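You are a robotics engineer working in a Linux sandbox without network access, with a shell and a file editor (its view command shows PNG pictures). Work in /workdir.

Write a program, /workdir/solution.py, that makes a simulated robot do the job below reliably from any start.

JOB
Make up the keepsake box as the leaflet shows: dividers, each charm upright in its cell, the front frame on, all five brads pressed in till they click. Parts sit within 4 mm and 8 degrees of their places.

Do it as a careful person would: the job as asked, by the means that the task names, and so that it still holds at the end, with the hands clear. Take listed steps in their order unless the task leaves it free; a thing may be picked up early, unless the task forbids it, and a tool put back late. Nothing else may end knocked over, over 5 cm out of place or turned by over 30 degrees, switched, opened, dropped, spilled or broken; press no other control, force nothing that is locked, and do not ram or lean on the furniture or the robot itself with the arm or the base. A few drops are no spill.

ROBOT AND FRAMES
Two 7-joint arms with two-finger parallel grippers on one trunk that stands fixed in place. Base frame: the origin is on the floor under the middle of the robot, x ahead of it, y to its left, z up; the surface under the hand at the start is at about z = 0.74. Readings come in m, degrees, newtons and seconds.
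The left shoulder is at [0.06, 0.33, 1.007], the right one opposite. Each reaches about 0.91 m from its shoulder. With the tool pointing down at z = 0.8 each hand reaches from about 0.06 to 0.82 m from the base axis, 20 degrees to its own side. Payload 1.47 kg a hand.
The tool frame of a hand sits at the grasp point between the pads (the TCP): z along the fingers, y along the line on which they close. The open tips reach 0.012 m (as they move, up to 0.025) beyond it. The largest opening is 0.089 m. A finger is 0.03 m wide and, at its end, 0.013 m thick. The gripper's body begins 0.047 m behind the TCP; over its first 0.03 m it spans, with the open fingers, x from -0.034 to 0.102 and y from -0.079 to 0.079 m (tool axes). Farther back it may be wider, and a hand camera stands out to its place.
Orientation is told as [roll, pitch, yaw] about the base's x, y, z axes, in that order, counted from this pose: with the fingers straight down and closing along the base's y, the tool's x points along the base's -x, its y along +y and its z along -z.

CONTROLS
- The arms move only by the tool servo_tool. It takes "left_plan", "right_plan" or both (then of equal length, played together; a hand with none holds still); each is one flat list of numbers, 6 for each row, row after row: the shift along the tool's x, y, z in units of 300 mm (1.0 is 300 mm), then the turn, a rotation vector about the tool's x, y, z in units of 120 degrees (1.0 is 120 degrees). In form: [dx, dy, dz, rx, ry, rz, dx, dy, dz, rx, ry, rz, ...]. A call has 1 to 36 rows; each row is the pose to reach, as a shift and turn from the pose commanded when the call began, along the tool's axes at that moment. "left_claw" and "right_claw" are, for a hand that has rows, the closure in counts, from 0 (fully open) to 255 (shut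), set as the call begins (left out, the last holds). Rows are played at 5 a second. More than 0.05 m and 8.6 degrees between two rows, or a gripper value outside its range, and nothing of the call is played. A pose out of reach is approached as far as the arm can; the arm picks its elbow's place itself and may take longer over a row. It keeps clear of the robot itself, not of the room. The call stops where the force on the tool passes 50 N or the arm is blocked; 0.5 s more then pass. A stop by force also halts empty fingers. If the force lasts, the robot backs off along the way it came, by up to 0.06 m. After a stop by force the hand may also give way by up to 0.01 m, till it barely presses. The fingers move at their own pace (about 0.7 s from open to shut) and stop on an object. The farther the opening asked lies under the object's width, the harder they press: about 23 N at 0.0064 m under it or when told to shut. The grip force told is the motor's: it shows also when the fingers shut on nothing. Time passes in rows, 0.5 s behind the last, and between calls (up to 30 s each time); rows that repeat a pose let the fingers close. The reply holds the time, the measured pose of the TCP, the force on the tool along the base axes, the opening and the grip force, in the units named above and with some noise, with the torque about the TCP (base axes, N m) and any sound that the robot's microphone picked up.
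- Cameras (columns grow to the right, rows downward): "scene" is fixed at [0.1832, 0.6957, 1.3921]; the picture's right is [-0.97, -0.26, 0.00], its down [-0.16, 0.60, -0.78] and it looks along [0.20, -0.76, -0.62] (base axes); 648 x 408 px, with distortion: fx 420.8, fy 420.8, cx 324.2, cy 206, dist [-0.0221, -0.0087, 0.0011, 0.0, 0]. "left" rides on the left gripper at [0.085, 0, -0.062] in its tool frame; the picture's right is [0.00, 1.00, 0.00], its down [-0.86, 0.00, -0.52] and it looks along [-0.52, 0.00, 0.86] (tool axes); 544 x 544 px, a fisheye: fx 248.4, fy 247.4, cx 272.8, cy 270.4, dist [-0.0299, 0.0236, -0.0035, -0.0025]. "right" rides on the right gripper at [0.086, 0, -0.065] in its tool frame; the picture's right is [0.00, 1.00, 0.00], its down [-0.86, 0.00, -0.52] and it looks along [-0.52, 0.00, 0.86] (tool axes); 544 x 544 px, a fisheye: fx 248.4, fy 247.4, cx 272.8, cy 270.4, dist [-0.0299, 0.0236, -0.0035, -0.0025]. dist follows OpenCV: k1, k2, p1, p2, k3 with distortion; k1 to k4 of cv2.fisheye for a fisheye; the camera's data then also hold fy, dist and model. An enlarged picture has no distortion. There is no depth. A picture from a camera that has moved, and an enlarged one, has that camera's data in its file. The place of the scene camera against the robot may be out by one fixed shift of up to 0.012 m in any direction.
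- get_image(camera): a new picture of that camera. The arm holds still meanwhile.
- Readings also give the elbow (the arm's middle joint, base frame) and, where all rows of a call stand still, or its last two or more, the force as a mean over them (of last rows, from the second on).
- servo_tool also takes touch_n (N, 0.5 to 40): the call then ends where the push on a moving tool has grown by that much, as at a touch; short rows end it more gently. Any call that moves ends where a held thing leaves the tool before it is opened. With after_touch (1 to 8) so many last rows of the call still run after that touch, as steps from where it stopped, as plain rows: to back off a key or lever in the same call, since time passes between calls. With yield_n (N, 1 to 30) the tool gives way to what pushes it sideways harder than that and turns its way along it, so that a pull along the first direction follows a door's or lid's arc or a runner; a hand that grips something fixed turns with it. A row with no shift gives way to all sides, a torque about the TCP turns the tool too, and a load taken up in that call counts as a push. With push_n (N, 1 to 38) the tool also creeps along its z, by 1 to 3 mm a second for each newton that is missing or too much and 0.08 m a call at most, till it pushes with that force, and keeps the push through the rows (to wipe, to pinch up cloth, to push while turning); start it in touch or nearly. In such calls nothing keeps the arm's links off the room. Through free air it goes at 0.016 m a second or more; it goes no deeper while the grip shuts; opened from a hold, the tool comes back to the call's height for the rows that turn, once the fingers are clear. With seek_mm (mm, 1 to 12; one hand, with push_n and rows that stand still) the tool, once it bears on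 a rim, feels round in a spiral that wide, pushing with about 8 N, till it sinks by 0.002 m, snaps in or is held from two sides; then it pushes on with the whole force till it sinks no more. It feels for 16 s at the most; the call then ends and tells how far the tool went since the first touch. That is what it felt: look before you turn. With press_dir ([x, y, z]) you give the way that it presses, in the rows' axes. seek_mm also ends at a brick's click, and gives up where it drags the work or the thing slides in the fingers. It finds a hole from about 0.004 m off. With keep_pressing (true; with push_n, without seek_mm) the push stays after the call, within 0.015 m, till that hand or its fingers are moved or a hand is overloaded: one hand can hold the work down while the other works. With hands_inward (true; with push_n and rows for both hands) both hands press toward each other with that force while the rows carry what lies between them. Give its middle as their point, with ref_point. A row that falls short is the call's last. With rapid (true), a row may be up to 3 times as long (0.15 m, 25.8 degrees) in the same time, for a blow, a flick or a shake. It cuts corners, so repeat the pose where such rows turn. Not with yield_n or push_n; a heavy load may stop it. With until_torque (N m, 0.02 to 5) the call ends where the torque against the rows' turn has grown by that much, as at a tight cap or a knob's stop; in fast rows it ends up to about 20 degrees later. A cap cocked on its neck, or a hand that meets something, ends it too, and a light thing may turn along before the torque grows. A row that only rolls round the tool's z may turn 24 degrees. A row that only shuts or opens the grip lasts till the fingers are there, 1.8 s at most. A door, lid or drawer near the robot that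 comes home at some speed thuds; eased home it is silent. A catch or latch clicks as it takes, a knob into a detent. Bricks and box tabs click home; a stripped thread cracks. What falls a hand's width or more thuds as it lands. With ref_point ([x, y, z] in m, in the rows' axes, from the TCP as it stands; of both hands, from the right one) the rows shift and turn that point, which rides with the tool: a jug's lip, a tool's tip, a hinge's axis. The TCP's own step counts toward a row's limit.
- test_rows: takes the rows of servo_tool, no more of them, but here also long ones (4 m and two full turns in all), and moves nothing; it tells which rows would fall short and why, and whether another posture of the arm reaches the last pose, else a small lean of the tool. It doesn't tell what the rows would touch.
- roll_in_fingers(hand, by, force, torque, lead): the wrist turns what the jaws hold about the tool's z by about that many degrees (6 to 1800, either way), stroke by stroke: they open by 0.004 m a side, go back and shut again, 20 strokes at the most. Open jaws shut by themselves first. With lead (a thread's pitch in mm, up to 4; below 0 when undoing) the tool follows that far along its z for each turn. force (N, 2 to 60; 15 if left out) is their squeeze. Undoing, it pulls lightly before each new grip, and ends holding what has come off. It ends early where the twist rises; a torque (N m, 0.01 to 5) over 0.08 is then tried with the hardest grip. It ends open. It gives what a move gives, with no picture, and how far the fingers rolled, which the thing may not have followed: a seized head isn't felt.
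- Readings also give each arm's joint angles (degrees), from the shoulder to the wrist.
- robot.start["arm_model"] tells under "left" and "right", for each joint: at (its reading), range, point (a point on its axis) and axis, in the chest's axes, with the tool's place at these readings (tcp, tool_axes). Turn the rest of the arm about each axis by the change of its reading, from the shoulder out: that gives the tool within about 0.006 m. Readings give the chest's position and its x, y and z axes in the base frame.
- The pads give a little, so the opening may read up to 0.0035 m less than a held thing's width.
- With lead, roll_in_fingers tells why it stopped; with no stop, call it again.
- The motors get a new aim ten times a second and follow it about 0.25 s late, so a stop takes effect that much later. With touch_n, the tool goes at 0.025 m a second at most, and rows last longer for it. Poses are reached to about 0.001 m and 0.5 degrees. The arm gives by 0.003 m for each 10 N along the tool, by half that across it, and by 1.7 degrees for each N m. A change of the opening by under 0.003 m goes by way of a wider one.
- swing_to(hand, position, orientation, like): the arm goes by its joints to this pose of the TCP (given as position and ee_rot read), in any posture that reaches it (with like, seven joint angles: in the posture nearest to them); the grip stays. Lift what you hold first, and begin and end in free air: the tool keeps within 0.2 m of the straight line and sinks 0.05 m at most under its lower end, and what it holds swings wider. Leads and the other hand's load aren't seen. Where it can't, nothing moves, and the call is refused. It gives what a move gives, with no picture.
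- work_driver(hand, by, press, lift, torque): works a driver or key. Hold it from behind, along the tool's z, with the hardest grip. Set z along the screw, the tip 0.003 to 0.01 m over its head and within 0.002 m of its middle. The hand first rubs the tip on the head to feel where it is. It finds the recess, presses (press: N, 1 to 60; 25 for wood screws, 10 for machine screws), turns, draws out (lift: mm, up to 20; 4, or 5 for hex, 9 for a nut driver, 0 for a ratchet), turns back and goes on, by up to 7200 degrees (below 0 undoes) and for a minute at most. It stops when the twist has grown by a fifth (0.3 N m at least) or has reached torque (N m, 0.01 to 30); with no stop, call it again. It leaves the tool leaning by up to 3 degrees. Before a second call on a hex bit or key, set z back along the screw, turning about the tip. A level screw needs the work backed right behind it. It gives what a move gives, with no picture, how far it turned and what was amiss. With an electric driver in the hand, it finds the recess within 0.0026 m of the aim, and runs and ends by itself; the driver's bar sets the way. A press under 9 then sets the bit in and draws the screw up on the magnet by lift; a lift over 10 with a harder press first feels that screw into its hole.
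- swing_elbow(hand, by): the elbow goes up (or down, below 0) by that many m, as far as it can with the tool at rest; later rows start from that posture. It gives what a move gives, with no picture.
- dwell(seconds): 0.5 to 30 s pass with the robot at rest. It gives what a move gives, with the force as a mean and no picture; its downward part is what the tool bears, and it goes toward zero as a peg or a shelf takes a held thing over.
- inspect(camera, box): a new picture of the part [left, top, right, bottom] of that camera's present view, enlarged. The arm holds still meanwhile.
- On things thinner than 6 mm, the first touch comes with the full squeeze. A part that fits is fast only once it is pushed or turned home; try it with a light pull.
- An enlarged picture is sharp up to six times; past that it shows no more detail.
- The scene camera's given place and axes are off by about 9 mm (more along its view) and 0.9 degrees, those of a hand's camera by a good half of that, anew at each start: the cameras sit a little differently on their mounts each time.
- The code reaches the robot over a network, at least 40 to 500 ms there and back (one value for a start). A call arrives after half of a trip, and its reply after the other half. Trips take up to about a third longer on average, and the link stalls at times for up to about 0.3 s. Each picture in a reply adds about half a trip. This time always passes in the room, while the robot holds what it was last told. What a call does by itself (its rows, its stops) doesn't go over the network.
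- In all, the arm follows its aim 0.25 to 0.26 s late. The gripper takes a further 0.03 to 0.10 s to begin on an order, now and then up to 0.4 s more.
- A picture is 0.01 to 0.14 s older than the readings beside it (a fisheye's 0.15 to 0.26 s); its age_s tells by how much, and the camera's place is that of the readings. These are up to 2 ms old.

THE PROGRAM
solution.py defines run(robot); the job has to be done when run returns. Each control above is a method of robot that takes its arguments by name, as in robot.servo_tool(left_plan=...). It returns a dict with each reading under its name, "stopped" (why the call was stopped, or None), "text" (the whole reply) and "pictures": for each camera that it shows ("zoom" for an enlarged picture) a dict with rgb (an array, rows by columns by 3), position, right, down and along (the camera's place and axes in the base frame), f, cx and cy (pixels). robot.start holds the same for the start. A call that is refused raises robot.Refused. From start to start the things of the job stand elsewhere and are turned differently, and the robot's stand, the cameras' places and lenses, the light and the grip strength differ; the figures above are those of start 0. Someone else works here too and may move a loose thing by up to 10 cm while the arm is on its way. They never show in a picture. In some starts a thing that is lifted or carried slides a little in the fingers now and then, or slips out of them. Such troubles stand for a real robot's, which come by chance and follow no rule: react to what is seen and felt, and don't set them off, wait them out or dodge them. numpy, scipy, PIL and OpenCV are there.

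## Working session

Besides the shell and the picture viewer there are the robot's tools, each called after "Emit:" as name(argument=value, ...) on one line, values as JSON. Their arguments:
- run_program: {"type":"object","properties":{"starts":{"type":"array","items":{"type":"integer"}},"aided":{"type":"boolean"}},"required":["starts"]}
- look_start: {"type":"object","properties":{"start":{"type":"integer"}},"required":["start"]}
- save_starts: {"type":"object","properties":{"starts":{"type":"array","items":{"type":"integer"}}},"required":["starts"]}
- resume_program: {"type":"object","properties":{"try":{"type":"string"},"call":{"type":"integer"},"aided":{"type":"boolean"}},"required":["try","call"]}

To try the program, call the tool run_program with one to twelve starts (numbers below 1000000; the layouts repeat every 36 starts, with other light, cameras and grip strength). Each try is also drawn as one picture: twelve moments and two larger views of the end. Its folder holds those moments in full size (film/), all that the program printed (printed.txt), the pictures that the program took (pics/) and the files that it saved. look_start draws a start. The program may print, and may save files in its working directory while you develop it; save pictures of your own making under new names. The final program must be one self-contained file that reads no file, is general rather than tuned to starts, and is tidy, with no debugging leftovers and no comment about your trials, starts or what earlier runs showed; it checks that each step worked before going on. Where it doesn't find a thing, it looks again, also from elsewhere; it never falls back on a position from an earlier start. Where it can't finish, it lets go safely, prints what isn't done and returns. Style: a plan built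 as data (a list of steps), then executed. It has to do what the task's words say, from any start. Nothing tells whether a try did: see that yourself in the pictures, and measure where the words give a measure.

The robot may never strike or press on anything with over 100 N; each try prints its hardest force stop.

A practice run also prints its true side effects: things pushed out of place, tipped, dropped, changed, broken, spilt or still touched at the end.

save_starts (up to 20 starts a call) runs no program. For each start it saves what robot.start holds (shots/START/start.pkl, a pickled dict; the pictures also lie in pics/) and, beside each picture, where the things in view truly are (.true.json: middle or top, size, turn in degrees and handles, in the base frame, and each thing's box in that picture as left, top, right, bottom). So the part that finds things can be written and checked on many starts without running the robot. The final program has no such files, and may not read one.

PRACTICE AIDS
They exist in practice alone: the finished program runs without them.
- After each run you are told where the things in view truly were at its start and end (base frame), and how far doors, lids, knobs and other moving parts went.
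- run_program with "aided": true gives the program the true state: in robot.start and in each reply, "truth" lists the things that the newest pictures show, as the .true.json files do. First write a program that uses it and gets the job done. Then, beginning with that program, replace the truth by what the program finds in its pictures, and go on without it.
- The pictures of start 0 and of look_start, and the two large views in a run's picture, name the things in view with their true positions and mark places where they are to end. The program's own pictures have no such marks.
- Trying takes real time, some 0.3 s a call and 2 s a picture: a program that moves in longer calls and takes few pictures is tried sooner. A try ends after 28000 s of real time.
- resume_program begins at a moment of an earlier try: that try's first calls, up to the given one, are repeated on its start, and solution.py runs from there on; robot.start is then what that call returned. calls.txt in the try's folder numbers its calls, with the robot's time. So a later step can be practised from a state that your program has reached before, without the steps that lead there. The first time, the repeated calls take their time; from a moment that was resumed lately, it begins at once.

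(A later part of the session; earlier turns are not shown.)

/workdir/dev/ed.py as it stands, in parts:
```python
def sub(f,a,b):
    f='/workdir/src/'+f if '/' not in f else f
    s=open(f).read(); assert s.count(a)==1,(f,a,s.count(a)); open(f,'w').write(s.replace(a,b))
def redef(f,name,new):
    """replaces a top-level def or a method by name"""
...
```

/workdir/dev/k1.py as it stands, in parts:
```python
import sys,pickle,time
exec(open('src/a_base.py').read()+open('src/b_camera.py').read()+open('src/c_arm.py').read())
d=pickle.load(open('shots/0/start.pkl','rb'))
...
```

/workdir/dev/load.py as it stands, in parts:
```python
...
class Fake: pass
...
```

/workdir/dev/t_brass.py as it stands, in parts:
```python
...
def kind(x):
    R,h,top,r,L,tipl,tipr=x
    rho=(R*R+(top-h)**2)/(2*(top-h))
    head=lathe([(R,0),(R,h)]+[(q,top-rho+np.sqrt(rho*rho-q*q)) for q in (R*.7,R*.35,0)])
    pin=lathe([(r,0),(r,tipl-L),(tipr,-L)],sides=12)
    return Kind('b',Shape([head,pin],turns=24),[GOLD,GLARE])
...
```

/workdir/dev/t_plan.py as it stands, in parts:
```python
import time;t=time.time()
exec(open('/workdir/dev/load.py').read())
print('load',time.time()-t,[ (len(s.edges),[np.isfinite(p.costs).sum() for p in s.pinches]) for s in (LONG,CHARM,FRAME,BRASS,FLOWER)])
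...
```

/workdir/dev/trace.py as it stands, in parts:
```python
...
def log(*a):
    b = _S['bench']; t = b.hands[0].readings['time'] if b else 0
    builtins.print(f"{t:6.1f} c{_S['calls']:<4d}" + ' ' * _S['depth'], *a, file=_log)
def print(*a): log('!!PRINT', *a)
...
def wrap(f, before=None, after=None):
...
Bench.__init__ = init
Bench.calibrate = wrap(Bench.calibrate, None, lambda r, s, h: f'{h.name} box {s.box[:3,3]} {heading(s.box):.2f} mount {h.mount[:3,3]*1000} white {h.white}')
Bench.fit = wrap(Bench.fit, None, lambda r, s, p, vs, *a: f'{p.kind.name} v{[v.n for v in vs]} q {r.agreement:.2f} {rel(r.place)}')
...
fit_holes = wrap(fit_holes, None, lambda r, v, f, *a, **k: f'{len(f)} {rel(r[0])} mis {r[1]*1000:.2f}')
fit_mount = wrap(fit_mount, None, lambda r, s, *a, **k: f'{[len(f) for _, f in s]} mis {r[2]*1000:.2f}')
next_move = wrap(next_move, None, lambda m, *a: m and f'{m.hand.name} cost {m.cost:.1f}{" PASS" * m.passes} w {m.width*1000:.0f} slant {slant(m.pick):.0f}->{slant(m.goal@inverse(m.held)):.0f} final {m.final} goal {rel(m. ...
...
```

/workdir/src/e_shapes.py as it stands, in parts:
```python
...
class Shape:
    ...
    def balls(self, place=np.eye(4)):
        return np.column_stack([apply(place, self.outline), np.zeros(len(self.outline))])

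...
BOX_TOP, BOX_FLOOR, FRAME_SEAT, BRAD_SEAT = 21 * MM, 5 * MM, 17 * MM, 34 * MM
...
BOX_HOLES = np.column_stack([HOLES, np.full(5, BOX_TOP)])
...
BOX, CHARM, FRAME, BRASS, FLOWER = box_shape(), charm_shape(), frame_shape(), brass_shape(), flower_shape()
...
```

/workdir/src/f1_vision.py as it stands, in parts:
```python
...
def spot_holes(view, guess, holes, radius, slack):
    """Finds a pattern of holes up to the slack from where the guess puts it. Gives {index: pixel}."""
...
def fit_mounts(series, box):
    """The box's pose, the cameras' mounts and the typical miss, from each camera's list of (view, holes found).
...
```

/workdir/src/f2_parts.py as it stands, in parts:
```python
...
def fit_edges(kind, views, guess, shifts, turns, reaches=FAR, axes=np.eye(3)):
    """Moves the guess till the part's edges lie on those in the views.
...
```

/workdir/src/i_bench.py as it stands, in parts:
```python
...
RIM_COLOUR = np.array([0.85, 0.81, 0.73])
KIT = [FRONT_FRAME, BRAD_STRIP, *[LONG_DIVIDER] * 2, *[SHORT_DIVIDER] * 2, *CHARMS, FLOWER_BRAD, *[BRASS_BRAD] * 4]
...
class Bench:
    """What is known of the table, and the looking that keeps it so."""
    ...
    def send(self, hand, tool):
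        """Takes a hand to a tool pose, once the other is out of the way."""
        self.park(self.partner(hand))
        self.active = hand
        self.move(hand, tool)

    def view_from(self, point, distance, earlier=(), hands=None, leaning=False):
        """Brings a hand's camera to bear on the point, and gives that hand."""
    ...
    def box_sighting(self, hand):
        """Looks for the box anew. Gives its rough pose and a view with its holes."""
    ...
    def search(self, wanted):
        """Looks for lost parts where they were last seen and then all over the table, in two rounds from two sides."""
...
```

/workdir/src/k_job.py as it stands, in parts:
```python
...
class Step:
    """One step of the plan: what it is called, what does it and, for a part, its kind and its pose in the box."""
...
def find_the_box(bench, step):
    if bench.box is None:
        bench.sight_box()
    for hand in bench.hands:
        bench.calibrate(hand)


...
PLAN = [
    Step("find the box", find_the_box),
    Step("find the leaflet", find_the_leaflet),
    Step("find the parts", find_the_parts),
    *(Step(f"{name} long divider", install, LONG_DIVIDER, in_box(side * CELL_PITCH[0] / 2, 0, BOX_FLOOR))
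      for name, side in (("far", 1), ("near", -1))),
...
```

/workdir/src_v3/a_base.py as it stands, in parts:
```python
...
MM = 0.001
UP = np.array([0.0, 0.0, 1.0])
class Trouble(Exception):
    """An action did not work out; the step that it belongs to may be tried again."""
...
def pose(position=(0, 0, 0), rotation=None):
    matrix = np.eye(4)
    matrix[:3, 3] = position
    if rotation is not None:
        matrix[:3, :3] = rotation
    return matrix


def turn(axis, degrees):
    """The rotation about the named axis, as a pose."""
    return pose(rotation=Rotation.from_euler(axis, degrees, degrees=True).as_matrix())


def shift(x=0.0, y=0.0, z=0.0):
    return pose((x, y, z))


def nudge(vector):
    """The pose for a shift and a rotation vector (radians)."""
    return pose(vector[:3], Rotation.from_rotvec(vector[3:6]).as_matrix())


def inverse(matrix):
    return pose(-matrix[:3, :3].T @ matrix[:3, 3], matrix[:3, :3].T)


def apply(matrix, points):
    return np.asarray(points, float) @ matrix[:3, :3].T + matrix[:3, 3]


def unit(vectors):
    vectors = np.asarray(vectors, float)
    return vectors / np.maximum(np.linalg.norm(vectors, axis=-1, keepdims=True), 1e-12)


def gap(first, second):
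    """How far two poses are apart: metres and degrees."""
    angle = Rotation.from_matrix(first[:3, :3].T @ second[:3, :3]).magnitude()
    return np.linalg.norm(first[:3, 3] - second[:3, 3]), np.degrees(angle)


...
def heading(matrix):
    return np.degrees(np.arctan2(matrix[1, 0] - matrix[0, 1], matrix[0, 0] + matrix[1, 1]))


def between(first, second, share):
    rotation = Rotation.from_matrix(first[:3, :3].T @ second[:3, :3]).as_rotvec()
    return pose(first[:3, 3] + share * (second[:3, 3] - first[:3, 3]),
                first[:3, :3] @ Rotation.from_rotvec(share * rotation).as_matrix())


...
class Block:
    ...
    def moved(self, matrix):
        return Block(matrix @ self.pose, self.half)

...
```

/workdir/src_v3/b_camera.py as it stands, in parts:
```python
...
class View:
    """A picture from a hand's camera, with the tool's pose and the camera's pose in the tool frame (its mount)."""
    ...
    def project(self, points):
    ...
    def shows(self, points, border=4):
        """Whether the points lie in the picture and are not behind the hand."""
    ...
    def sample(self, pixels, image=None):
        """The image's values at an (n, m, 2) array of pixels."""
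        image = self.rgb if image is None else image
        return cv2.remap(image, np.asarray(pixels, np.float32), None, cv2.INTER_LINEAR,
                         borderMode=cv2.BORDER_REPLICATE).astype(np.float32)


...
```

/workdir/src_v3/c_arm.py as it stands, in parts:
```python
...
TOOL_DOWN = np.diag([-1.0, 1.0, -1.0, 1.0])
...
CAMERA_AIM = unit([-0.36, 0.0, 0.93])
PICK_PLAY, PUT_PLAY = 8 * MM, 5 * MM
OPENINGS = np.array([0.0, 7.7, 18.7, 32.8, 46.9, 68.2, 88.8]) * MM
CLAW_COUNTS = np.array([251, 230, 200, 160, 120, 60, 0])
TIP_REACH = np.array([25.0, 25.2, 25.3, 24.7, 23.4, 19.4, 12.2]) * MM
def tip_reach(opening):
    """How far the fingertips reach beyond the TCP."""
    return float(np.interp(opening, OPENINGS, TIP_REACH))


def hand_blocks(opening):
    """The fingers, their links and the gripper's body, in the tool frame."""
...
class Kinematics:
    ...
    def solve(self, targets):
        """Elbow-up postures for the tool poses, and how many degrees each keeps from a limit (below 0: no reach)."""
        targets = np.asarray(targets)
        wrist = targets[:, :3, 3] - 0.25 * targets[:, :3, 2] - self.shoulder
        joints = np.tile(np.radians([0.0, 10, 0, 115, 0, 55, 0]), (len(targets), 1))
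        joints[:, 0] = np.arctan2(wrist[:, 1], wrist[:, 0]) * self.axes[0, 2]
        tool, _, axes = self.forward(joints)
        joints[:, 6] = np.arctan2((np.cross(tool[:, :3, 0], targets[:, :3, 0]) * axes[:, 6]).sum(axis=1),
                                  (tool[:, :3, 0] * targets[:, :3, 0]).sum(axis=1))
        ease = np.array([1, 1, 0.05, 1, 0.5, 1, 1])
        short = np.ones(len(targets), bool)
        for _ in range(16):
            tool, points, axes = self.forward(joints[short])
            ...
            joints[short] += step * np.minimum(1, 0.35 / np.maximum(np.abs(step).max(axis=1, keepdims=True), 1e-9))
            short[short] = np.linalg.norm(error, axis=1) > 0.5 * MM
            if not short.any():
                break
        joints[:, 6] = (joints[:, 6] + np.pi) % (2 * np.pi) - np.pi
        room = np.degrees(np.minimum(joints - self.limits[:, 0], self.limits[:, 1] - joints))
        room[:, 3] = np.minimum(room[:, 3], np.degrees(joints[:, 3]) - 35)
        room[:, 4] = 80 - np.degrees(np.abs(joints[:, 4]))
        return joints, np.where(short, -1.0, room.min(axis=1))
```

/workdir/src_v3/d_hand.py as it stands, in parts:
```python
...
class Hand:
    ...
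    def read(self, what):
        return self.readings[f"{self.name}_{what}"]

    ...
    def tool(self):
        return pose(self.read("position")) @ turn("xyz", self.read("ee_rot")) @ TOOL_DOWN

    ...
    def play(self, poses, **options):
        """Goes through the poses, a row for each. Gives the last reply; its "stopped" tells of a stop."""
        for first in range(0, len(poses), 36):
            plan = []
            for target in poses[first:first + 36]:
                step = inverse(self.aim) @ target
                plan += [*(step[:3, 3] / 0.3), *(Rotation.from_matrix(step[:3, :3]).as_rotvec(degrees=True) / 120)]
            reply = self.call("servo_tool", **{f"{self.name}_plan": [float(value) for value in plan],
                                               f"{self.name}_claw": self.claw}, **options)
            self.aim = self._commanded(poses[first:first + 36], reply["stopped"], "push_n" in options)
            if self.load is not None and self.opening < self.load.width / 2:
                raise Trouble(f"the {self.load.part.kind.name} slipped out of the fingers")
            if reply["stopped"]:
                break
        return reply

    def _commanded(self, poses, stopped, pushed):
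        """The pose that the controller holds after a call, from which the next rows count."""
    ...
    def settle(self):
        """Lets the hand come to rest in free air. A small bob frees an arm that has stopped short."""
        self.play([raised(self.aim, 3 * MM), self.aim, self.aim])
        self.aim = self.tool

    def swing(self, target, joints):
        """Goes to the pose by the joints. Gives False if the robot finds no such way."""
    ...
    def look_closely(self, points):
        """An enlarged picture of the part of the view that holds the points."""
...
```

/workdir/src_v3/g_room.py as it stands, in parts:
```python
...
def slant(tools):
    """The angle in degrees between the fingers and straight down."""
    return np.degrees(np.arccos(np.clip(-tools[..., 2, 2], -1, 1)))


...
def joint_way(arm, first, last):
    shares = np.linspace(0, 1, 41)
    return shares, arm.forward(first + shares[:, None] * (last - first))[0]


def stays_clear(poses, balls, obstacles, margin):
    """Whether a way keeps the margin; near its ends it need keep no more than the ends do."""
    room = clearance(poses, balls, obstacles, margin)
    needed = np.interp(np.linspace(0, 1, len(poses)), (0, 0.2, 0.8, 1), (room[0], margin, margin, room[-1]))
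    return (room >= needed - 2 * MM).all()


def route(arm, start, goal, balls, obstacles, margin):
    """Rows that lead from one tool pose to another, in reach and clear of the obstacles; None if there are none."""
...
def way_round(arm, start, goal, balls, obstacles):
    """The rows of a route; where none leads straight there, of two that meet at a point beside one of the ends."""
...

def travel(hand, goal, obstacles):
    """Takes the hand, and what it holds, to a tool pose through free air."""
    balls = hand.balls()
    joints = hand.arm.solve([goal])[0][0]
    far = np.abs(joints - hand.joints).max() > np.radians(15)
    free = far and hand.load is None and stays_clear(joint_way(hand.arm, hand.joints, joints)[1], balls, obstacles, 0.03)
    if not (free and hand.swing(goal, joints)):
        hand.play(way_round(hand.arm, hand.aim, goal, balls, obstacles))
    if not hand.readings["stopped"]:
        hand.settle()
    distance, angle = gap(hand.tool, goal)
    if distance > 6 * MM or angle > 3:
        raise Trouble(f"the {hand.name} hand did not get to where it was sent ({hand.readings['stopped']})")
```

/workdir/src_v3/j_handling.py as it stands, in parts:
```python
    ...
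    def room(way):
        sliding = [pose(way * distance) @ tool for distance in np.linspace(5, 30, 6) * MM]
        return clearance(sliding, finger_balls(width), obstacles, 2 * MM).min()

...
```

```bash
cd /workdir; python3 - <<'E'
exec(open('/workdir/dev/ed.py').read())
redef('i_bench.py','calibrate','''    def box_sightings(self, hand):
        """Looks at the box's holes from four sides. Gives the box's rough pose and the views with their holes."""
        box, sighting = self.box_sighting(hand)
        sightings, tools = [sighting], [hand.tool]
        for aside in (0.04, -0.04, 0):
            box, (hand.mount,), _ = fit_mounts([sightings], box)
            self.view_from(apply(box, (0, aside, BOX_TOP)), 0.25, tools, [hand], leaning=True)
            tools.append(hand.tool)
            view = hand.look_closely(apply(box, BOX_HOLES * (1.2, 1.2, 1)))
            sightings.append((view, spot_holes(view, box, BOX_HOLES, BOX.hole_radius, 0.02)))
        if sum(len(holes) for _, holes in sightings) < 15:
            raise Trouble("too few of the box's holes were seen")
        return box, sightings

    def calibrate(self):
        """Measures the box's pose, how each hand's camera sits on its mount, and its colour cast."""
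        boxes, series = zip(*(self.box_sightings(hand) for hand in self.hands))
        box, mounts, miss = fit_mounts(series, boxes[-1])
        if miss > 0.12 * MM:
            raise Trouble("the views of the box do not agree")
        self.box, self.home = pose(box[:3, 3]) @ turn("z", heading(box)), pose(box[:3, 3])
        rim = apply(box, [between(pose(BOX_HOLES[a]), pose(BOX_HOLES[b]), share)[:3, 3]
                          for a, b in ((1, 2), (2, 4), (4, 3), (3, 1)) for share in np.linspace(0.1, 0.9, 20)])
        for hand, mount, sightings in zip(self.hands, mounts, series):
            colours = [view.sample(view.project(rim[view.shows(rim)])[None])[0] for view, _ in sightings]
            hand.mount, hand.white = mount, np.median(np.concatenate(colours), axis=0) / RIM_COLOUR
''')
sub('k_job.py','''    for hand in bench.hands:
        bench.calibrate(hand)
''','''    bench.calibrate()
''')
s=open('dev/trace.py').read().split('\n')
for i,l in enumerate(s):
    if l.startswith('Bench.calibrate'): s[i]="Bench.calibrate = wrap(Bench.calibrate, None, lambda r, s: f'box {s.box[:3,3]} {heading(s.box):.2f} mounts {[h.mount[:3,3]*1000 for h in s.hands]}')"
    if l.startswith('fit_mount ='): s[i]="fit_mounts = wrap(fit_mounts, None, lambda r, s, *a, **k: f'{[[len(f) for _, f in x] for x in s]} mis {r[2]*1000:.2f}')"
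    if l.startswith('    extra = '): s[i]="    extra = [l[:170] for l in r['text'].split('\\n') if l.startswith(('heard', 'the ')) or 'out of reach' in l]"
open('dev/trace.py','w').write('\n'.join(s))
E
cat > /tmp/cfg.py <<'E'
TRIES = 2
def probe(bench, step):
    rng = np.random.default_rng(0); out = []
    for hand in bench.hands:
        sign = 1 if hand.name == 'left' else -1
        bench.send(hand, shift(0.42, 0.0, 0.92) @ turn('z', 0) @ TOOL_DOWN)
        n = 0
        while n < 600:
            way, tilt, yaw = rng.uniform(0, 360), rng.uniform(0, 66), rng.uniform(0, 360)
            x = rng.uniform(0.22, 0.45) if n % 3 else rng.uniform(0.22, 0.85)
            goal = shift(x, rng.uniform(-0.6, 0.5), rng.uniform(0.78, 0.95)) @ turn('z', way) @ turn('y', tilt) @ turn('z', yaw - way) @ TOOL_DOWN
            j, m = hand.arm.solve([goal])
            if m[0] <= 3: continue
            rows = route(hand.arm, hand.aim, goal, hand.balls(), [], 0.012)
            if rows is None or len(rows) > 36: continue
            plan = []
            for target in rows:
                st = inverse(hand.aim) @ target
                plan += [*(st[:3, 3] / 0.3), *(Rotation.from_matrix(st[:3, :3]).as_rotvec(degrees=True) / 120)]
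            r = hand.robot.test_rows(**{hand.name + '_plan': [float(v) for v in plan]}); n += 1
            out.append((hand.name, goal, j[0], m[0], np.array(rows), r['text']))
    pickle.dump(out, open('probe.pkl', 'wb'))
PLAN[1:] = [Step('probe', probe), PLAN[-1]]
E
dev/build.sh dev/trace.py /tmp/cfg.py
```

```text
(no output)
```

Emit:
run_program(starts=[108])

```text
start 108: the program ran to its end; ended at 374 s after 1242 calls; force stops 0; side effects: none; picture: runs/024_start108/film.png
truly, at the start (base frame, m): long divider middle [0.299, -0.23, 0.756], turned -90.0 degrees; long divider middle [0.257, -0.23, 0.756], turned -90.0 degrees; short divider middle [0.299, 0.005, 0.756], turned -90.0 degrees; short divider middle [0.257, 0.005, 0.756], turned -90.0 degrees; blue snowflake mount middle [0.657, -0.338, 0.753], turned -46.0 degrees; yellow balloon mount middle [0.365, -0.155, 0.762], turned -90.0 degrees; green bird mount middle [0.496, -0.438, 0.753], turned 26.0 degrees; pink cat mount middle [0.279, -0.363, 0.76], turned 101.0 degrees; red heart mount middle [0.583, -0.25, 0.758], turned 154.0 degrees; cream birdcage mount middle [0.447, -0.326, 0.762], turned -92.0 degrees; teal key mount middle [0.385, -0.431, 0.753], turned 43.0 degrees; purple flower mount middle [0.505, -0.142, 0.762], turned 170.0 degrees; orange camera mount middle [0.359, -0.234, 0.762], turned 76.0 degrees; front frame middle [0.443, 0.248, 0.757], turned -90.0 degrees; brass brad middle [0.281, 0.34, 0.766], turned -90.0 degrees; brass brad middle [0.281, 0.293, 0.766], turned -90.0 degrees
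truly, at the end (base frame, m): long divider middle [0.299, -0.23, 0.756], turned -90.0 degrees; long divider middle [0.257, -0.23, 0.756], turned -90.0 degrees; short divider middle [0.299, 0.005, 0.756], turned -90.0 degrees; short divider middle [0.257, 0.005, 0.756], turned -90.0 degrees; blue snowflake mount middle [0.657, -0.338, 0.753], turned -46.0 degrees; yellow balloon mount middle [0.365, -0.155, 0.762], turned -90.0 degrees; green bird mount middle [0.496, -0.438, 0.753], turned 26.0 degrees; pink cat mount middle [0.279, -0.363, 0.76], turned 101.0 degrees; red heart mount middle [0.583, -0.25, 0.758], turned 154.0 degrees; cream birdcage mount middle [0.447, -0.326, 0.762], turned -92.0 degrees; teal key mount middle [0.385, -0.431, 0.753], turned 43.0 degrees; purple flower mount middle [0.505, -0.142, 0.762], turned 170.0 degrees; orange camera mount middle [0.359, -0.234, 0.762], turned 76.0 degrees; front frame middle [0.443, 0.248, 0.757], turned -90.0 degrees; brass brad middle [0.281, 0.34, 0.766], turned -90.0 degrees; brass brad middle [0.281, 0.293, 0.766], turned -90.0 degrees
```

```bash
cd /workdir; grep -i 'calib\|mounts' runs/024_start108/log.txt | tail -3 | cut -c1-200; cat > /tmp/a.py <<'E'
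exec(open('/workdir/dev/load.py').read())
import collections
out=pickle.load(open('/workdir/runs/024_start108/probe.pkl','rb'))
c=collections.Counter(); 
def why(t):
    m=re.search(r'\(row \d+: ([^;)]*)',t); return m[1] if m else 'ok'
for h,g,j,m,rows,t in out: c[h,why(t)]+=1
print(c); print(out[0][5])
for h,g,j,m,rows,t in out:
    if why(t)!='ok':
        w=g[:3,3]-0.3*g[:3,2]; own=np.array([0.06,0.33 if h=='left' else -0.33]); oth=own*(1,-1)
        print(h[0],'tcp %.2f %.2f %.2f'%tuple(g[:3,3]),'wrist %.2f %.2f %.2f'%tuple(w),'own %.2f oth %.2f'%(np.linalg.norm(w[:2]-own),np.linalg.norm(w[:2]-oth)),'sl %.0f m %.0f n %d'%(slant(g),m,len(rows)),np.degrees(j).round().astype(int)[[1,3,4,5]],re.search(r'row \d+: [^)]*',t)[0].replace('the arm would ','').replace('degrees','')[:75])
E
python3 /tmp/a.py | head -90
```

```text
  49.4 c29     =fit_mounts [[5, 5, 5]] mis 0.04 cpu 0.1
  58.1 c32     =fit_mounts [[5, 5, 5, 5], [5, 5, 5, 5]] mis 0.04 cpu 0.7
  58.1 c32    =calibrate box [0.438  0.005  0.7488] -0.05 mounts [array([ 85.1633,   0.4005, -59.152 ]), array([ 88.7205,  -1.3573, -65.0337])] cpu 8.1
Counter({('left', 'ok'): 387, ('right', 'ok'): 378, ('right', 'joint 7 at its end (1 is at the shoulder'): 118, ('left', 'joint 7 at its end (1 is at the shoulder'): 104, ('left', 'joint 2, 7 at its end (1 is at the shoulder'): 75, ('right', 'joint 2, 7 at its end (1 is at the shoulder'): 72, ('left', 'the arm would meet the other arm'): 23, ('right', 'the arm would meet the other arm'): 18, ('left', "the arm would meet the robot's body"): 6, ('right', 'the arm is stretched'): 6, ('left', 'the arm is stretched'): 5, ('right', "the arm would meet the robot's body"): 5, ('right', 'joint 1, 7 at its end (1 is at the shoulder'): 2, ('right', 'joint 1, 2, 7 at its end (1 is at the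 shoulder'): 1})
every row is in reach
l tcp 0.26 0.35 0.87 wrist 0.27 0.34 1.17 own 0.21 oth 0.70 sl 2 m 8 n 34 [-54 173  -2  62] row 24: joint 2, 7 at its end (1 is at the shoulder
l tcp 0.33 -0.02 0.91 wrist 0.48 -0.07 1.17 own 0.58 oth 0.49 sl 30 m 41 n 36 [ 20 100  13  88] row 24: joint 2, 7 at its end (1 is at the shoulder
l tcp 0.23 0.19 0.78 wrist 0.44 0.25 0.98 own 0.39 oth 0.69 sl 48 m 34 n 29 [ 10 147  25  69] row 24: joint 2, 7 at its end (1 is at the shoulder
l tcp 0.36 0.33 0.80 wrist 0.48 0.30 1.08 own 0.42 oth 0.76 sl 24 m 39 n 26 [  3 142  -6  59] row 24: joint 2, 7 at its end (1 is at the shoulder
l tcp 0.41 -0.30 0.93 wrist 0.14 -0.28 1.06 own 0.62 oth 0.10 sl 64 m 5 n 13 [ 44  79 -75  59] row 13: meet the other arm; short by 0.022 m and 7.0 ; no clear posture rea
l tcp 0.44 0.42 0.91 wrist 0.62 0.25 1.09 own 0.56 oth 0.81 sl 54 m 51 n 32 [ 22 107 -29  97] row 25: joint 2, 7 at its end (1 is at the shoulder
l tcp 0.33 -0.04 0.91 wrist 0.28 -0.14 1.19 own 0.51 oth 0.29 sl 21 m 28 n 33 [ 10 114 -18  70] row 24: joint 7 at its end (1 is at the shoulder
l tcp 0.25 -0.15 0.78 wrist 0.16 -0.05 1.05 own 0.39 oth 0.30 sl 28 m 8 n 27 [ 21 131 -72   4] row 25: joint 7 at its end (1 is at the shoulder
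l tcp 0.25 0.20 0.83 wrist 0.25 0.05 1.09 own 0.34 oth 0.43 sl 29 m 24 n 28 [-14 157 -20  62] row 24: joint 2, 7 at its end (1 is at the shoulder
l tcp 0.53 0.39 0.79 wrist 0.62 0.62 0.96 own 0.63 oth 1.10 sl 57 m 45 n 27 [46 89 35 92] row 25: joint 7 at its end (1 is at the shoulder
l tcp 0.43 -0.22 0.82 wrist 0.50 -0.14 1.10 own 0.64 oth 0.47 sl 21 m 44 n 34 [45 79 24 55] row 24: joint 7 at its end (1 is at the shoulder
l tcp 0.43 0.31 0.81 wrist 0.55 0.11 1.00 own 0.54 oth 0.66 sl 50 m 52 n 33 [ 27 115 -28  82] row 24: joint 2, 7 at its end (1 is at the shoulder
l tcp 0.33 0.03 0.87 wrist 0.25 0.02 1.16 own 0.36 oth 0.40 sl 15 m 5 n 36 [ -9 146 -22  38] row 24: joint 7 at its end (1 is at the shoulder
l tcp 0.34 -0.09 0.83 wrist 0.28 -0.27 1.06 own 0.63 oth 0.22 sl 39 m 14 n 35 [ 38  88 -25  84] row 24: joint 7 at its end (1 is at the shoulder
l tcp 0.34 0.47 0.89 wrist 0.37 0.68 1.10 own 0.47 oth 1.06 sl 46 m 53 n 32 [  5 128  26  86] row 24: joint 2, 7 at its end (1 is at the shoulder
l tcp 0.33 -0.32 0.81 wrist 0.09 -0.36 0.98 own 0.69 oth 0.04 sl 56 m 22 n 25 [ 64  57 -55  75] row 19: meet the other arm; short by 0.007 m and 4.0 ; no clear posture rea
l tcp 0.30 0.03 0.88 wrist 0.25 -0.21 1.04 own 0.57 oth 0.22 sl 56 m 33 n 33 [ 26 106 -28  97] row 25: meet the robot's body; short by 0.0 m and 62.0 ; another posture of
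l tcp 0.44 0.10 0.89 wrist 0.33 0.24 1.13 own 0.28 oth 0.63 sl 38 m 3 n 25 [-10 151  77   9] row 24: joint 7 at its end (1 is at the shoulder
l tcp 0.36 -0.23 0.83 wrist 0.24 -0.27 1.10 own 0.63 oth 0.18 sl 26 m 44 n 30 [ 40  86 -29  59] row 25: joint 7 at its end (1 is at the shoulder
l tcp 0.31 0.02 0.95 wrist 0.12 -0.03 1.18 own 0.37 oth 0.30 sl 40 m 32 n 30 [-14 142 -48  61] row 25: joint 7 at its end (1 is at the shoulder
l tcp 0.34 -0.27 0.88 wrist 0.12 -0.19 1.07 own 0.52 oth 0.15 sl 51 m 4 n 26 [ 30 103 -76  37] row 23: meet the other arm; short by 0.014 m and 9.0 ; no clear posture rea
l tcp 0.59 0.19 0.81 wrist 0.67 0.12 1.09 own 0.64 oth 0.75 sl 21 m 50 n 24 [ 41  85 -10  73] row 24: joint 7 at its end (1 is at the shoulder
l tcp 0.28 0.35 0.83 wrist 0.25 0.42 1.12 own 0.21 oth 0.78 sl 15 m 4 n 30 [-41 177  22  45] row 24: joint 2, 7 at its end (1 is at the shoulder
l tcp 0.40 0.05 0.80 wrist 0.56 0.14 1.04 own 0.54 oth 0.69 sl 38 m 47 n 35 [ 26 114  33  68] row 24: joint 2, 7 at its end (1 is at the shoulder
l tcp 0.29 0.38 0.83 wrist 0.30 0.22 1.08 own 0.26 oth 0.60 sl 32 m 11 n 33 [-26 170 -41  52] row 24: joint 2, 7 at its end (1 is at the shoulder
l tcp 0.31 0.18 0.82 wrist 0.41 0.28 1.08 own 0.35 oth 0.70 sl 28 m 28 n 29 [ -7 153  30  54] row 24: joint 2, 7 at its end (1 is at the shoulder
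l tcp 0.30 0.41 0.91 wrist 0.30 0.35 1.20 own 0.24 oth 0.72 sl 11 m 17 n 32 [-44 164 -12  59] row 24: joint 2, 7 at its end (1 is at the shoulder
l tcp 0.31 0.27 0.86 wrist 0.34 0.23 1.16 own 0.30 oth 0.63 sl 9 m 20 n 24 [-28 161  -6  54] row 24: joint 2, 7 at its end (1 is at the shoulder
l tcp 0.41 -0.45 0.91 wrist 0.42 -0.22 1.10 own 0.65 oth 0.38 sl 51 m 12 n 36 [65 47 43 29] row 24: the arm is stretched; short by 0.011 m and 262.0 ; another posture 
l tcp 0.41 -0.25 0.81 wrist 0.31 -0.22 1.09 own 0.61 oth 0.27 sl 22 m 10 n 35 [ 42  88 -25  39] row 24: joint 7 at its end (1 is at the shoulder
l tcp 0.27 -0.46 0.80 wrist 0.27 -0.21 0.98 own 0.58 oth 0.24 sl 54 m 4 n 31 [64 64 76  2] row 25: the arm is stretched; short by 0.014 m and 285.0 ; another posture 
l tcp 0.46 0.18 0.90 wrist 0.66 0.03 1.07 own 0.67 oth 0.70 sl 57 m 38 n 26 [ 43  73 -11 119] row 25: joint 2, 7 at its end (1 is at the shoulder
l tcp 0.34 -0.03 0.93 wrist 0.24 -0.26 1.10 own 0.61 oth 0.19 sl 56 m 45 n 29 [ 30  92 -35 102] row 26: joint 7 at its end (1 is at the shoulder
l tcp 0.66 0.15 0.91 wrist 0.72 0.23 1.19 own 0.66 oth 0.87 sl 19 m 33 n 32 [41 68 18 79] row 24: joint 7 at its end (1 is at the shoulder
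l tcp 0.25 0.15 0.85 wrist 0.23 0.13 1.15 own 0.26 oth 0.49 sl 5 m 14 n 36 [-32 167  -7  45] row 24: joint 2, 7 at its end (1 is at the shoulder
l tcp 0.44 0.09 0.82 wrist 0.55 0.31 0.99 own 0.49 oth 0.80 sl 54 m 25 n 32 [ 24 123  55  69] row 24: joint 7 at its end (1 is at the shoulder
l tcp 0.23 0.02 0.93 wrist 0.16 -0.07 1.20 own 0.41 oth 0.28 sl 23 m 47 n 27 [-10 134 -20  70] row 25: meet the robot's body; short by 0.001 m and 46.0 ; another posture 
l tcp 0.42 -0.28 0.83 wrist 0.27 -0.28 1.09 own 0.64 oth 0.22 sl 29 m 41 n 29 [ 48  76 -34  48] row 25: joint 7 at its end (1 is at the shoulder
l tcp 0.35 -0.03 0.88 wrist 0.38 -0.00 1.18 own 0.46 oth 0.46 sl 7 m 54 n 25 [  4 127  10  48] row 24: joint 7 at its end (1 is at the shoulder
l tcp 0.28 0.36 0.94 wrist 0.29 0.36 1.24 own 0.23 oth 0.72 sl 1 m 20 n 28 [-52 161  -1  72] row 24: joint 2, 7 at its end (1 is at the shoulder
l tcp 0.29 -0.02 0.89 wrist 0.25 0.10 1.16 own 0.30 oth 0.47 sl 25 m 25 n 33 [-15 156  19  16] row 24: joint 7 at its end (1 is at the shoulder
l tcp 0.24 -0.10 0.83 wrist 0.03 -0.21 1.01 own 0.55 oth 0.12 sl 54 m 34 n 11 [ 28 111 -46  77] row 8: meet the other arm; short by 0.008 m and 3.0 ; no clear posture reac
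l tcp 0.66 0.39 0.88 wrist 0.53 0.44 1.15 own 0.48 oth 0.90 sl 27 m 49 n 28 [ 18 117  31  24] row 24: joint 7 at its end (1 is at the shoulder
l tcp 0.30 0.05 0.81 wrist 0.48 -0.16 0.95 own 0.64 oth 0.45 sl 63 m 49 n 32 [ 48  84   0 110] row 25: joint 2, 7 at its end (1 is at the shoulder
l tcp 0.44 -0.20 0.85 wrist 0.56 0.01 1.03 own 0.59 oth 0.60 sl 53 m 17 n 30 [40 92 63 59] row 24: joint 7 at its end (1 is at the shoulder
l tcp 0.80 0.24 0.85 wrist 0.74 0.45 1.05 own 0.69 oth 1.04 sl 48 m 20 n 32 [61 55 51 64] row 24: the arm is stretched; short by 0.013 m and 280.0 ; another posture 
l tcp 0.28 0.10 0.83 wrist 0.29 0.11 1.13 own 0.32 oth 0.49 sl 2 m 22 n 25 [-16 159   4  37] row 24: joint 2, 7 at its end (1 is at the shoulder
l tcp 0.30 -0.37 0.94 wrist 0.30 -0.29 1.23 own 0.66 oth 0.24 sl 15 m 23 n 30 [47 58  6 61] row 24: joint 7 at its end (1 is at the shoulder
l tcp 0.23 0.25 0.83 wrist 0.48 0.34 0.98 own 0.42 oth 0.79 sl 60 m 39 n 27 [ 10 142  17  87] row 24: joint 2, 7 at its end (1 is at the shoulder
l tcp 0.42 0.41 0.81 wrist 0.59 0.50 1.04 own 0.56 oth 0.99 sl 40 m 70 n 31 [ 26 111   8  81] row 24: joint 2, 7 at its end (1 is at the shoulder
l tcp 0.40 0.21 0.89 wrist 0.35 0.20 1.19 own 0.32 oth 0.60 sl 9 m 28 n 36 [-21 153  -8  40] row 24: joint 7 at its end (1 is at the shoulder
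l tcp 0.22 -0.18 0.83 wrist 0.23 -0.18 1.13 own 0.54 oth 0.23 sl 1 m 59 n 29 [ 22 111   2  48] row 24: joint 7 at its end (1 is at the shoulder
l tcp 0.27 0.47 0.80 wrist 0.47 0.59 0.98 own 0.49 oth 1.01 sl 52 m 54 n 27 [ 21 127  -3  83] row 24: joint 2, 7 at its end (1 is at the shoulder
l tcp 0.39 -0.12 0.80 wrist 0.46 -0.25 1.07 own 0.71 oth 0.41 sl 29 m 25 n 26 [55 60 -2 94] row 24: joint 7 at its end (1 is at the shoulder
l tcp 0.25 0.19 0.89 wrist 0.20 0.12 1.18 own 0.25 oth 0.48 sl 15 m 16 n 25 [-42 165 -17  63] row 24: joint 2, 7 at its end (1 is at the shoulder
l tcp 0.25 -0.49 0.83 wrist 0.26 -0.27 1.02 own 0.63 oth 0.21 sl 49 m 22 n 25 [67 57 39 12] row 25: the arm is stretched; short by 0.02 m and 302.0 ; another posture o
l tcp 0.36 0.26 0.79 wrist 0.39 0.29 1.09 own 0.33 oth 0.70 sl 9 m 23 n 31 [ -8 158  13  35] row 24: joint 7 at its end (1 is at the shoulder
l tcp 0.38 0.49 0.87 wrist 0.26 0.42 1.14 own 0.22 oth 0.77 sl 29 m 9 n 28 [-27 172 -10   6] row 24: joint 7 at its end (1 is at the shoulder
l tcp 0.51 0.11 0.89 wrist 0.50 0.14 1.19 own 0.48 oth 0.64 sl 6 m 60 n 32 [  8 121   7  47] row 24: joint 7 at its end (1 is at the shoulder
l tcp 0.43 0.44 0.85 wrist 0.56 0.48 1.11 own 0.52 oth 0.95 sl 27 m 63 n 32 [ 15 118   0  74] row 24: joint 2, 7 at its end (1 is at the shoulder
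l tcp 0.35 -0.21 0.94 wrist 0.36 -0.19 1.24 own 0.60 oth 0.33 sl 3 m 50 n 30 [27 85  3 66] row 24: joint 7 at its end (1 is at the shoulder
l tcp 0.45 0.05 0.85 wrist 0.24 -0.05 1.04 own 0.42 oth 0.33 sl 51 m 8 n 28 [ 12 132 -72  53] row 25: joint 7 at its end (1 is at the shoulder
l tcp 0.48 0.45 0.90 wrist 0.42 0.64 1.12 own 0.47 oth 1.03 sl 42 m 37 n 33 [  8 125  43  69] row 24: joint 7 at its end (1 is at the shoulder
l tcp 0.39 -0.38 0.93 wrist 0.42 -0.24 1.19 own 0.67 oth 0.37 sl 29 m 17 n 26 [54 52 21 53] row 24: the arm is stretched; short by 0.015 m and 298.0 ; another posture 
l tcp 0.36 -0.21 0.82 wrist 0.38 -0.21 1.12 own 0.62 oth 0.34 sl 3 m 52 n 25 [38 87  4 55] row 24: joint 7 at its end (1 is at the shoulder
l tcp 0.22 -0.14 0.87 wrist 0.29 -0.34 1.08 own 0.71 oth 0.23 sl 46 m 20 n 29 [ 54  55  -1 117] row 25: joint 7 at its end (1 is at the shoulder
l tcp 0.38 -0.17 0.79 wrist 0.23 -0.11 1.04 own 0.47 oth 0.28 sl 32 m 17 n 27 [ 29 116 -63  19] row 25: joint 7 at its end (1 is at the shoulder
l tcp 0.37 -0.27 0.88 wrist 0.12 -0.32 1.05 own 0.66 oth 0.06 sl 56 m 23 n 25 [ 48  74 -57  73] row 22: meet the other arm; short by 0.006 m and 4.0 ; no clear posture rea
l tcp 0.29 0.26 0.87 wrist 0.31 0.22 1.17 own 0.27 oth 0.61 sl 8 m 17 n 31 [-34 164  -6  56] row 24: joint 2, 7 at its end (1 is at the shoulder
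l tcp 0.34 -0.02 0.93 wrist 0.30 -0.09 1.22 own 0.48 oth 0.34 sl 16 m 63 n 29 [  3 118 -15  67] row 24: joint 7 at its end (1 is at the shoulder
l tcp 0.28 -0.06 0.92 wrist 0.13 0.01 1.17 own 0.32 oth 0.35 sl 36 m 23 n 30 [-12 147 -54  27] row 25: joint 7 at its end (1 is at the shoulder
l tcp 0.72 0.37 0.79 wrist 0.61 0.35 1.07 own 0.55 oth 0.88 sl 21 m 67 n 32 [ 38 102  -6  20] row 24: joint 7 at its end (1 is at the shoulder
l tcp 0.35 0.30 0.89 wrist 0.33 0.18 1.17 own 0.31 oth 0.58 sl 24 m 25 n 28 [-26 156 -27  60] row 24: joint 2, 7 at its end (1 is at the shoulder
l tcp 0.29 -0.10 0.83 wrist 0.15 -0.30 1.00 own 0.63 oth 0.09 sl 55 m 6 n 13 [ 43  88 -36  93] row 12: meet the other arm; short by 0.008 m and 4.0 ; no clear posture rea
l tcp 0.45 0.23 0.93 wrist 0.34 0.17 1.21 own 0.32 oth 0.57 sl 24 m 32 n 36 [-21 149 -29  40] row 24: joint 7 at its end (1 is at the shoulder
l tcp 0.40 0.42 0.90 wrist 0.42 0.31 1.17 own 0.36 oth 0.73 sl 23 m 36 n 28 [-14 145 -28  56] row 24: joint 2, 7 at its end (1 is at the shoulder
l tcp 0.27 0.08 0.95 wrist 0.21 0.11 1.24 own 0.27 oth 0.47 sl 12 m 25 n 26 [-37 156  -8  50] row 24: joint 2, 7 at its end (1 is at the shoulder
l tcp 0.52 0.43 0.81 wrist 0.39 0.55 1.05 own 0.40 oth 0.94 sl 35 m 12 n 35 [ 12 136  68  34] row 24: joint 7 at its end (1 is at the shoulder
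l tcp 0.33 0.33 0.84 wrist 0.36 0.35 1.14 own 0.30 oth 0.75 sl 7 m 20 n 36 [-23 161   5  49] row 24: joint 2, 7 at its end (1 is at the shoulder
l tcp 0.60 -0.12 0.88 wrist 0.55 -0.06 1.17 own 0.63 oth 0.56 sl 16 m 44 n 36 [41 79  5 45] row 24: joint 7 at its end (1 is at the shoulder
l tcp 0.57 0.04 0.92 wrist 0.64 -0.07 1.19 own 0.71 oth 0.64 sl 25 m 10 n 24 [ 53  45 -10 105] row 24: joint 7 at its end (1 is at the shoulder
l tcp 0.52 -0.02 0.86 wrist 0.29 -0.15 1.00 own 0.54 oth 0.29 sl 61 m 9 n 33 [ 31 108 -71  66] row 25: joint 7 at its end (1 is at the shoulder
l tcp 0.35 -0.27 0.87 wrist 0.35 -0.26 1.17 own 0.65 oth 0.30 sl 2 m 38 n 29 [42 73  2 63] row 24: joint 7 at its end (1 is at the shoulder
l tcp 0.42 0.33 0.92 wrist 0.55 0.38 1.18 own 0.50 oth 0.87 sl 28 m 62 n 27 [  5 119   7  84] row 24: joint 2, 7 at its end (1 is at the shoulder
l tcp 0.29 -0.13 0.92 wrist 0.04 -0.22 1.06 own 0.55 oth 0.11 sl 63 m 21 n 11 [ 25 107 -59  83] row 8: meet the other arm; short by 0.005 m and 3.0 ; no clear posture reac
l tcp 0.22 0.26 0.94 wrist 0.20 0.14 1.21 own 0.23 oth 0.49 sl 24 m 18 n 24 [-53 163 -19  86] row 24: joint 2, 7 at its end (1 is at the shoulder
l tcp 0.64 0.03 0.87 wrist 0.63 0.25 1.08 own 0.58 oth 0.81 sl 46 m 21 n 24 [35 95 59 51] row 24: joint 7 at its end (1 is at the shoulder
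l tcp 0.23 0.05 0.84 wrist 0.28 0.08 1.13 own 0.33 oth 0.46 sl 11 m 26 n 33 [-14 155  17  41] row 24: joint 2, 7 at its end (1 is at the shoulderTraceback (most recent call last):
  File "/tmp/a.py", line 12, in <module>
    print(h[0],'tcp %.2f %.2f %.2f'%tuple(g[:3,3]),'wrist %.2f %.2f %.2f'%tuple(w),'own %.2f oth %.2f'%(np.linalg.norm(w[:2]-own),np.linalg.norm(w[:2]-oth)),'sl %.0f m %.0f n %d'%(slant(g),m,len(rows)),np.degrees(j).round().astype(int)[[1,3,4,5]],re.search(r'row \d+: [^)]*',t)[0].replace('the arm would ','').replace('degrees','')[:75])
    ~~~~~^^^^^^^^^^^^^^^^^^^^^^^^^^^^^^^^^^^^^^^^^^^^^^^^^^^^^^^^^^^^^^^^^^^^^^^^^^^^^^^^^^^^^^^^^^^^^^^^^^^^^^^^^^^^^^^^^^^^^^^^^^^^^^^^^^^^^^^^^^^^^^^^^^^^^^^^^^^^^^^^^^^^^^^^^^^^^^^^^^^^^^^^^^^^^^^^^^^^^^^^^^^^^^^^^^^^^^^^^^^^^^^^^^^^^^^^^^^^^^^^^^^^^^^^^^^^^^^^^^^^^^^^^^^^^^^^^^^^^^^^^^^^^^^^^^^^^^^^^^^^^^^^^^^^^^^^^^^^^^^^^^^^^^^^
BrokenPipeError: [Errno 32] Broken pipe
```

```bash
cd /workdir; cat > /tmp/a.py <<'E'
exec(open('/workdir/dev/load.py').read())
out=pickle.load(open('/workdir/runs/024_start108/probe.pkl','rb'))
st=pickle.load(open('/workdir/shots/0/start.pkl','rb')); r=Fake(); r.start=st; b=Bench(r)
def why(t):
    m=re.search(r'\(row (\d+): ([^;)]*)',t); return (int(m[1]),m[2]) if m else (99,'ok')
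def d(g,col,L): 
    w=g[...,:3,3]-L*g[...,:3,2]; return np.linalg.norm(w[...,:2]-col,axis=-1)
for L in (0.26,0.3,0.34):
    bad=[];good=[]
    for h,g,j,m,rows,t in out:
        col=np.array([0.06,-0.33 if h=='left' else 0.33]); n,w=why(t)
        if n<24 and 'other arm' in w: bad.append((round(d(rows[n-1],col,L),3),round(d(g,col,L),3),h[0]))
        if w=='ok': good.append((round(d(g,col,L),3),h[0]))
    print(L,'first bad row',sorted(x[0].item() for x in bad)[::-1][:12],'\n  their goals',sorted(x[1].item() for x in bad)[::-1][:12],'\n  good',[x[0].item() for x in sorted(good)[:25]])
for h,g,j,m,rows,t in out:
    n,w=why(t)
    if n<24 and 'other arm' not in w:
        wr=g[:3,3]-0.3*g[:3,2]; print(h[0],'tcp %.2f %.2f %.2f'%tuple(g[:3,3]),'wrist %.2f %.2f %.2f'%tuple(wr),'sl %.0f m %.0f n %d'%(slant(g),m,len(rows)),np.degrees(j).round().astype(int),t[-150:])
E
python3 /tmp/a.py
```

```text
0.26 first bad row [0.2, 0.187, 0.182, 0.179, 0.174, 0.172, 0.169, 0.164, 0.162, 0.16, 0.157, 0.157] 
  their goals [0.2, 0.178, 0.169, 0.157, 0.156, 0.151, 0.146, 0.142, 0.132, 0.13, 0.129, 0.128] 
  good [0.137, 0.144, 0.163, 0.165, 0.17, 0.17, 0.17, 0.173, 0.173, 0.174, 0.175, 0.182, 0.184, 0.191, 0.194, 0.197, 0.198, 0.2, 0.202, 0.202, 0.203, 0.203, 0.204, 0.205, 0.207]
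0.3 first bad row [0.197, 0.179, 0.178, 0.175, 0.161, 0.161, 0.157, 0.149, 0.138, 0.135, 0.135, 0.133] 
  their goals [0.197, 0.168, 0.165, 0.157, 0.154, 0.147, 0.121, 0.12, 0.119, 0.118, 0.11, 0.109] 
  good [0.133, 0.136, 0.149, 0.154, 0.157, 0.163, 0.165, 0.165, 0.165, 0.168, 0.169, 0.17, 0.172, 0.172, 0.172, 0.175, 0.177, 0.182, 0.184, 0.185, 0.19, 0.193, 0.194, 0.195, 0.196]
0.34 first bad row [0.195, 0.177, 0.177, 0.167, 0.165, 0.155, 0.146, 0.131, 0.128, 0.115, 0.112, 0.112] 
  their goals [0.195, 0.165, 0.165, 0.16, 0.156, 0.155, 0.117, 0.115, 0.11, 0.108, 0.104, 0.089] 
  good [0.126, 0.127, 0.13, 0.132, 0.134, 0.143, 0.148, 0.151, 0.151, 0.151, 0.154, 0.156, 0.158, 0.159, 0.165, 0.168, 0.168, 0.172, 0.176, 0.179, 0.179, 0.181, 0.182, 0.186, 0.187]
r tcp 0.23 0.32 0.91 wrist 0.10 0.15 1.12 sl 46 m 8 n 10 [ 79  25  -4 106 -72  17 -35] 8 m and 1.0 degrees; no clear posture reaches the last pose from here; it does with the tool turned by [17.0, 13.0, 21.0] degrees about the base axes)
```

```bash
cd /workdir; python3 - <<'E'
exec(open('/workdir/dev/ed.py').read())
sub('c_arm.py','''        return joints, np.where(short, -1.0, room.min(axis=1))
''','''        to_other_arm = np.linalg.norm((wrist + self.shoulder * (0, 2, 0))[:, :2], axis=1)
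        return joints, np.where(short, -1.0, np.minimum(room.min(axis=1), 400 * (to_other_arm - 0.19)))
''')
sub('c_arm.py','''        """Elbow-up postures for the tool poses, and how many degrees each keeps from a limit (below 0: no reach)."""
''','''        """Elbow-up postures for the tool poses, and how many degrees each keeps from a limit (below 0: no reach).

        The wrist's nearness to the other arm's column counts as a limit too."""
''')
sub('c_arm.py','targets[:, :3, 3] - 0.25 * targets[:, :3, 2]','targets[:, :3, 3] - 0.28 * targets[:, :3, 2]')
sub('d_hand.py','''        for first in range(0, len(poses), 36):
            plan = []
            for target in poses[first:first + 36]:''','''        for rows in (poses[first:first + ROWS_A_CALL] for first in range(0, len(poses), ROWS_A_CALL)):
            plan = []
            for target in rows:''')
sub('d_hand.py','self._commanded(poses[first:first + 36], ','self._commanded(rows, ')
sub('c_arm.py','''PICK_PLAY, PUT_PLAY = 8 * MM, 5 * MM
''','''PICK_PLAY, PUT_PLAY = 8 * MM, 5 * MM
ROWS_A_CALL = 22                # so few that no call turns the tool by half a turn
''')
redef('g_room.py','travel','''def travel(hand, goal, obstacles):
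    """Takes the hand, and what it holds, to a tool pose through free air. Left short, it sets out once more."""
    balls = hand.balls()
    joints = hand.arm.solve([goal])[0][0]
    for _ in range(2):
        far = hand.load is None and np.abs(joints - hand.joints).max() > np.radians(15)
        free = far and stays_clear(joint_way(hand.arm, hand.joints, joints)[1], balls, obstacles, 0.03)
        if not (free and hand.swing(goal, joints)):
            hand.play(way_round(hand.arm, hand.aim, goal, balls, obstacles))
        if hand.readings["stopped"]:
            raise Trouble(f"the {hand.name} hand was stopped on its way: {hand.readings['stopped']}")
        hand.settle()
        distance, angle = gap(hand.tool, goal)
        if distance < 6 * MM and angle < 3:
            return
    raise Trouble(f"the {hand.name} hand did not get to where it was sent")
''')
E
cat > /tmp/a.py <<'E'
exec(open('/workdir/dev/load.py').read())
def RV(d,n):
    dd=pickle.load(open(f'{d}/v{n:03d}.pkl','rb')); p=dict(dd['picture'],rgb=cv2.imdecode(dd['jpg'],1))
    v=View(p,dd['tool'],dd['mount'],dd['white'],[b.moved(dd['tool']) for b in hand_blocks(dd['opening'])]); v.meta=dd; v.n=n; return v
def test(d,n,show=False):
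    v=RV(d,n); i,held,width=v.meta['load']; kind=KIT[i]; tool=v.tool
    if not kind.clicks: return
    before, pads = tool @ held, apply(tool, (0, 0, tip_reach(width) - 6 * MM))
    across = tool[:3, 1]; down = unit(across[2] * across - UP); axes = np.column_stack([np.cross(across, down), across, down])
    def fit(slide, angle, shifts, turns):
        guess = pose(pads + slide * MM * down) @ nudge([0, 0, 0, *np.radians(angle) * across]) @ pose(-pads) @ before
        return fit_edges(kind, [v], guess, shifts, turns, axes=axes)
    near=max([fit(0, 0, (1, 0.4, 0.7), (1, 2, 1))]+[fit(s, a, (1.5, 0.4, 3), (1, 4, 1)) for s in (0, 4, 8) for a in (0, -8, 8)],key=lambda f:f.agreement)
    far=[fit(0,a,(2,0.8,3),(1,8,1)) for a in range(-100,101,20) if a]
    far=[f for f in far if gap(f.place,before)[1]>18]; f=max(far,key=lambda f:f.agreement)
    ang=lambda f: Rotation.from_matrix(f.place[:3,:3]@before[:3,:3].T).as_rotvec(degrees=True)@across
    if show or f.agreement>near.agreement: print(d[-12:],n,kind.name,'near %.2f (%.0f) far %.2f (%.0f)'%(near.agreement,ang(near),f.agreement,ang(f)),flush=True)
    return near.agreement,f.agreement
res=[]
for d in sorted(glob.glob('/workdir/runs/02[12]_start*')):
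    for l in open(d+'/log.txt'):
        m=re.search(r'hold v(\d+) ',l)
        if m and int(m[1])>130:
            r=test(d,int(m[1])); res+=[r]*(r is not None)
res=np.array(res); print(len(res),np.percentile(res[:,0],[1,5,25,50]),np.percentile(res[:,1]-res[:,0],[50,75,95]))
E
python3 /tmp/a.py
```

```text
s/021_start1 193 brass brad near 0.74 (1) far 0.76 (-44)
s/021_start1 198 brass brad near 0.71 (1) far 0.76 (-45)
s/021_start1 206 brass brad near 0.68 (1) far 0.75 (-44)
/021_start14 194 brass brad near 0.72 (0) far 0.80 (-43)
/021_start21 157 brass brad near 0.72 (1) far 0.74 (-44)
/021_start27 157 brass brad near 0.67 (0) far 0.68 (-21)
/021_start33 175 brass brad near 0.72 (1) far 0.74 (-44)
/021_start35 179 brass brad near 0.72 (1) far 0.76 (-63)
s/021_start8 136 brass brad near 0.70 (2) far 0.74 (-44)
022_start108 189 flower brad near 0.51 (8) far 0.61 (62)
022_start108 194 brass brad near 0.58 (1) far 0.60 (-43)
022_start108 200 brass brad near 0.53 (-8) far 0.79 (-43)
022_start108 206 brass brad near 0.54 (8) far 0.71 (-23)
022_start108 211 brass brad near 0.50 (-0) far 0.76 (-41)
022_start108 265 brass brad near 0.53 (-8) far 0.53 (18)
022_start108 271 brass brad near 0.51 (-8) far 0.74 (21)
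022_start108 277 brass brad near 0.46 (-8) far 0.67 (37)
022_start108 282 brass brad near 0.39 (8) far 0.70 (60)
022_start108 309 brass brad near 0.51 (-8) far 0.53 (20)
022_start108 320 brass brad near 0.50 (1) far 0.68 (-44)
022_start113 168 brass brad near 0.73 (0) far 0.80 (-65)
022_start114 141 brass brad near 0.72 (1) far 0.78 (-64)
022_start114 156 brass brad near 0.77 (0) far 0.77 (-21)
022_start115 175 brass brad near 0.73 (1) far 0.76 (-43)
022_start115 180 brass brad near 0.67 (1) far 0.75 (-44)
022_start120 172 brass brad near 0.69 (9) far 0.80 (-40)
143 [0.4769 0.509  0.7251 0.7938] [-0.0815 -0.0095  0.1099]
```

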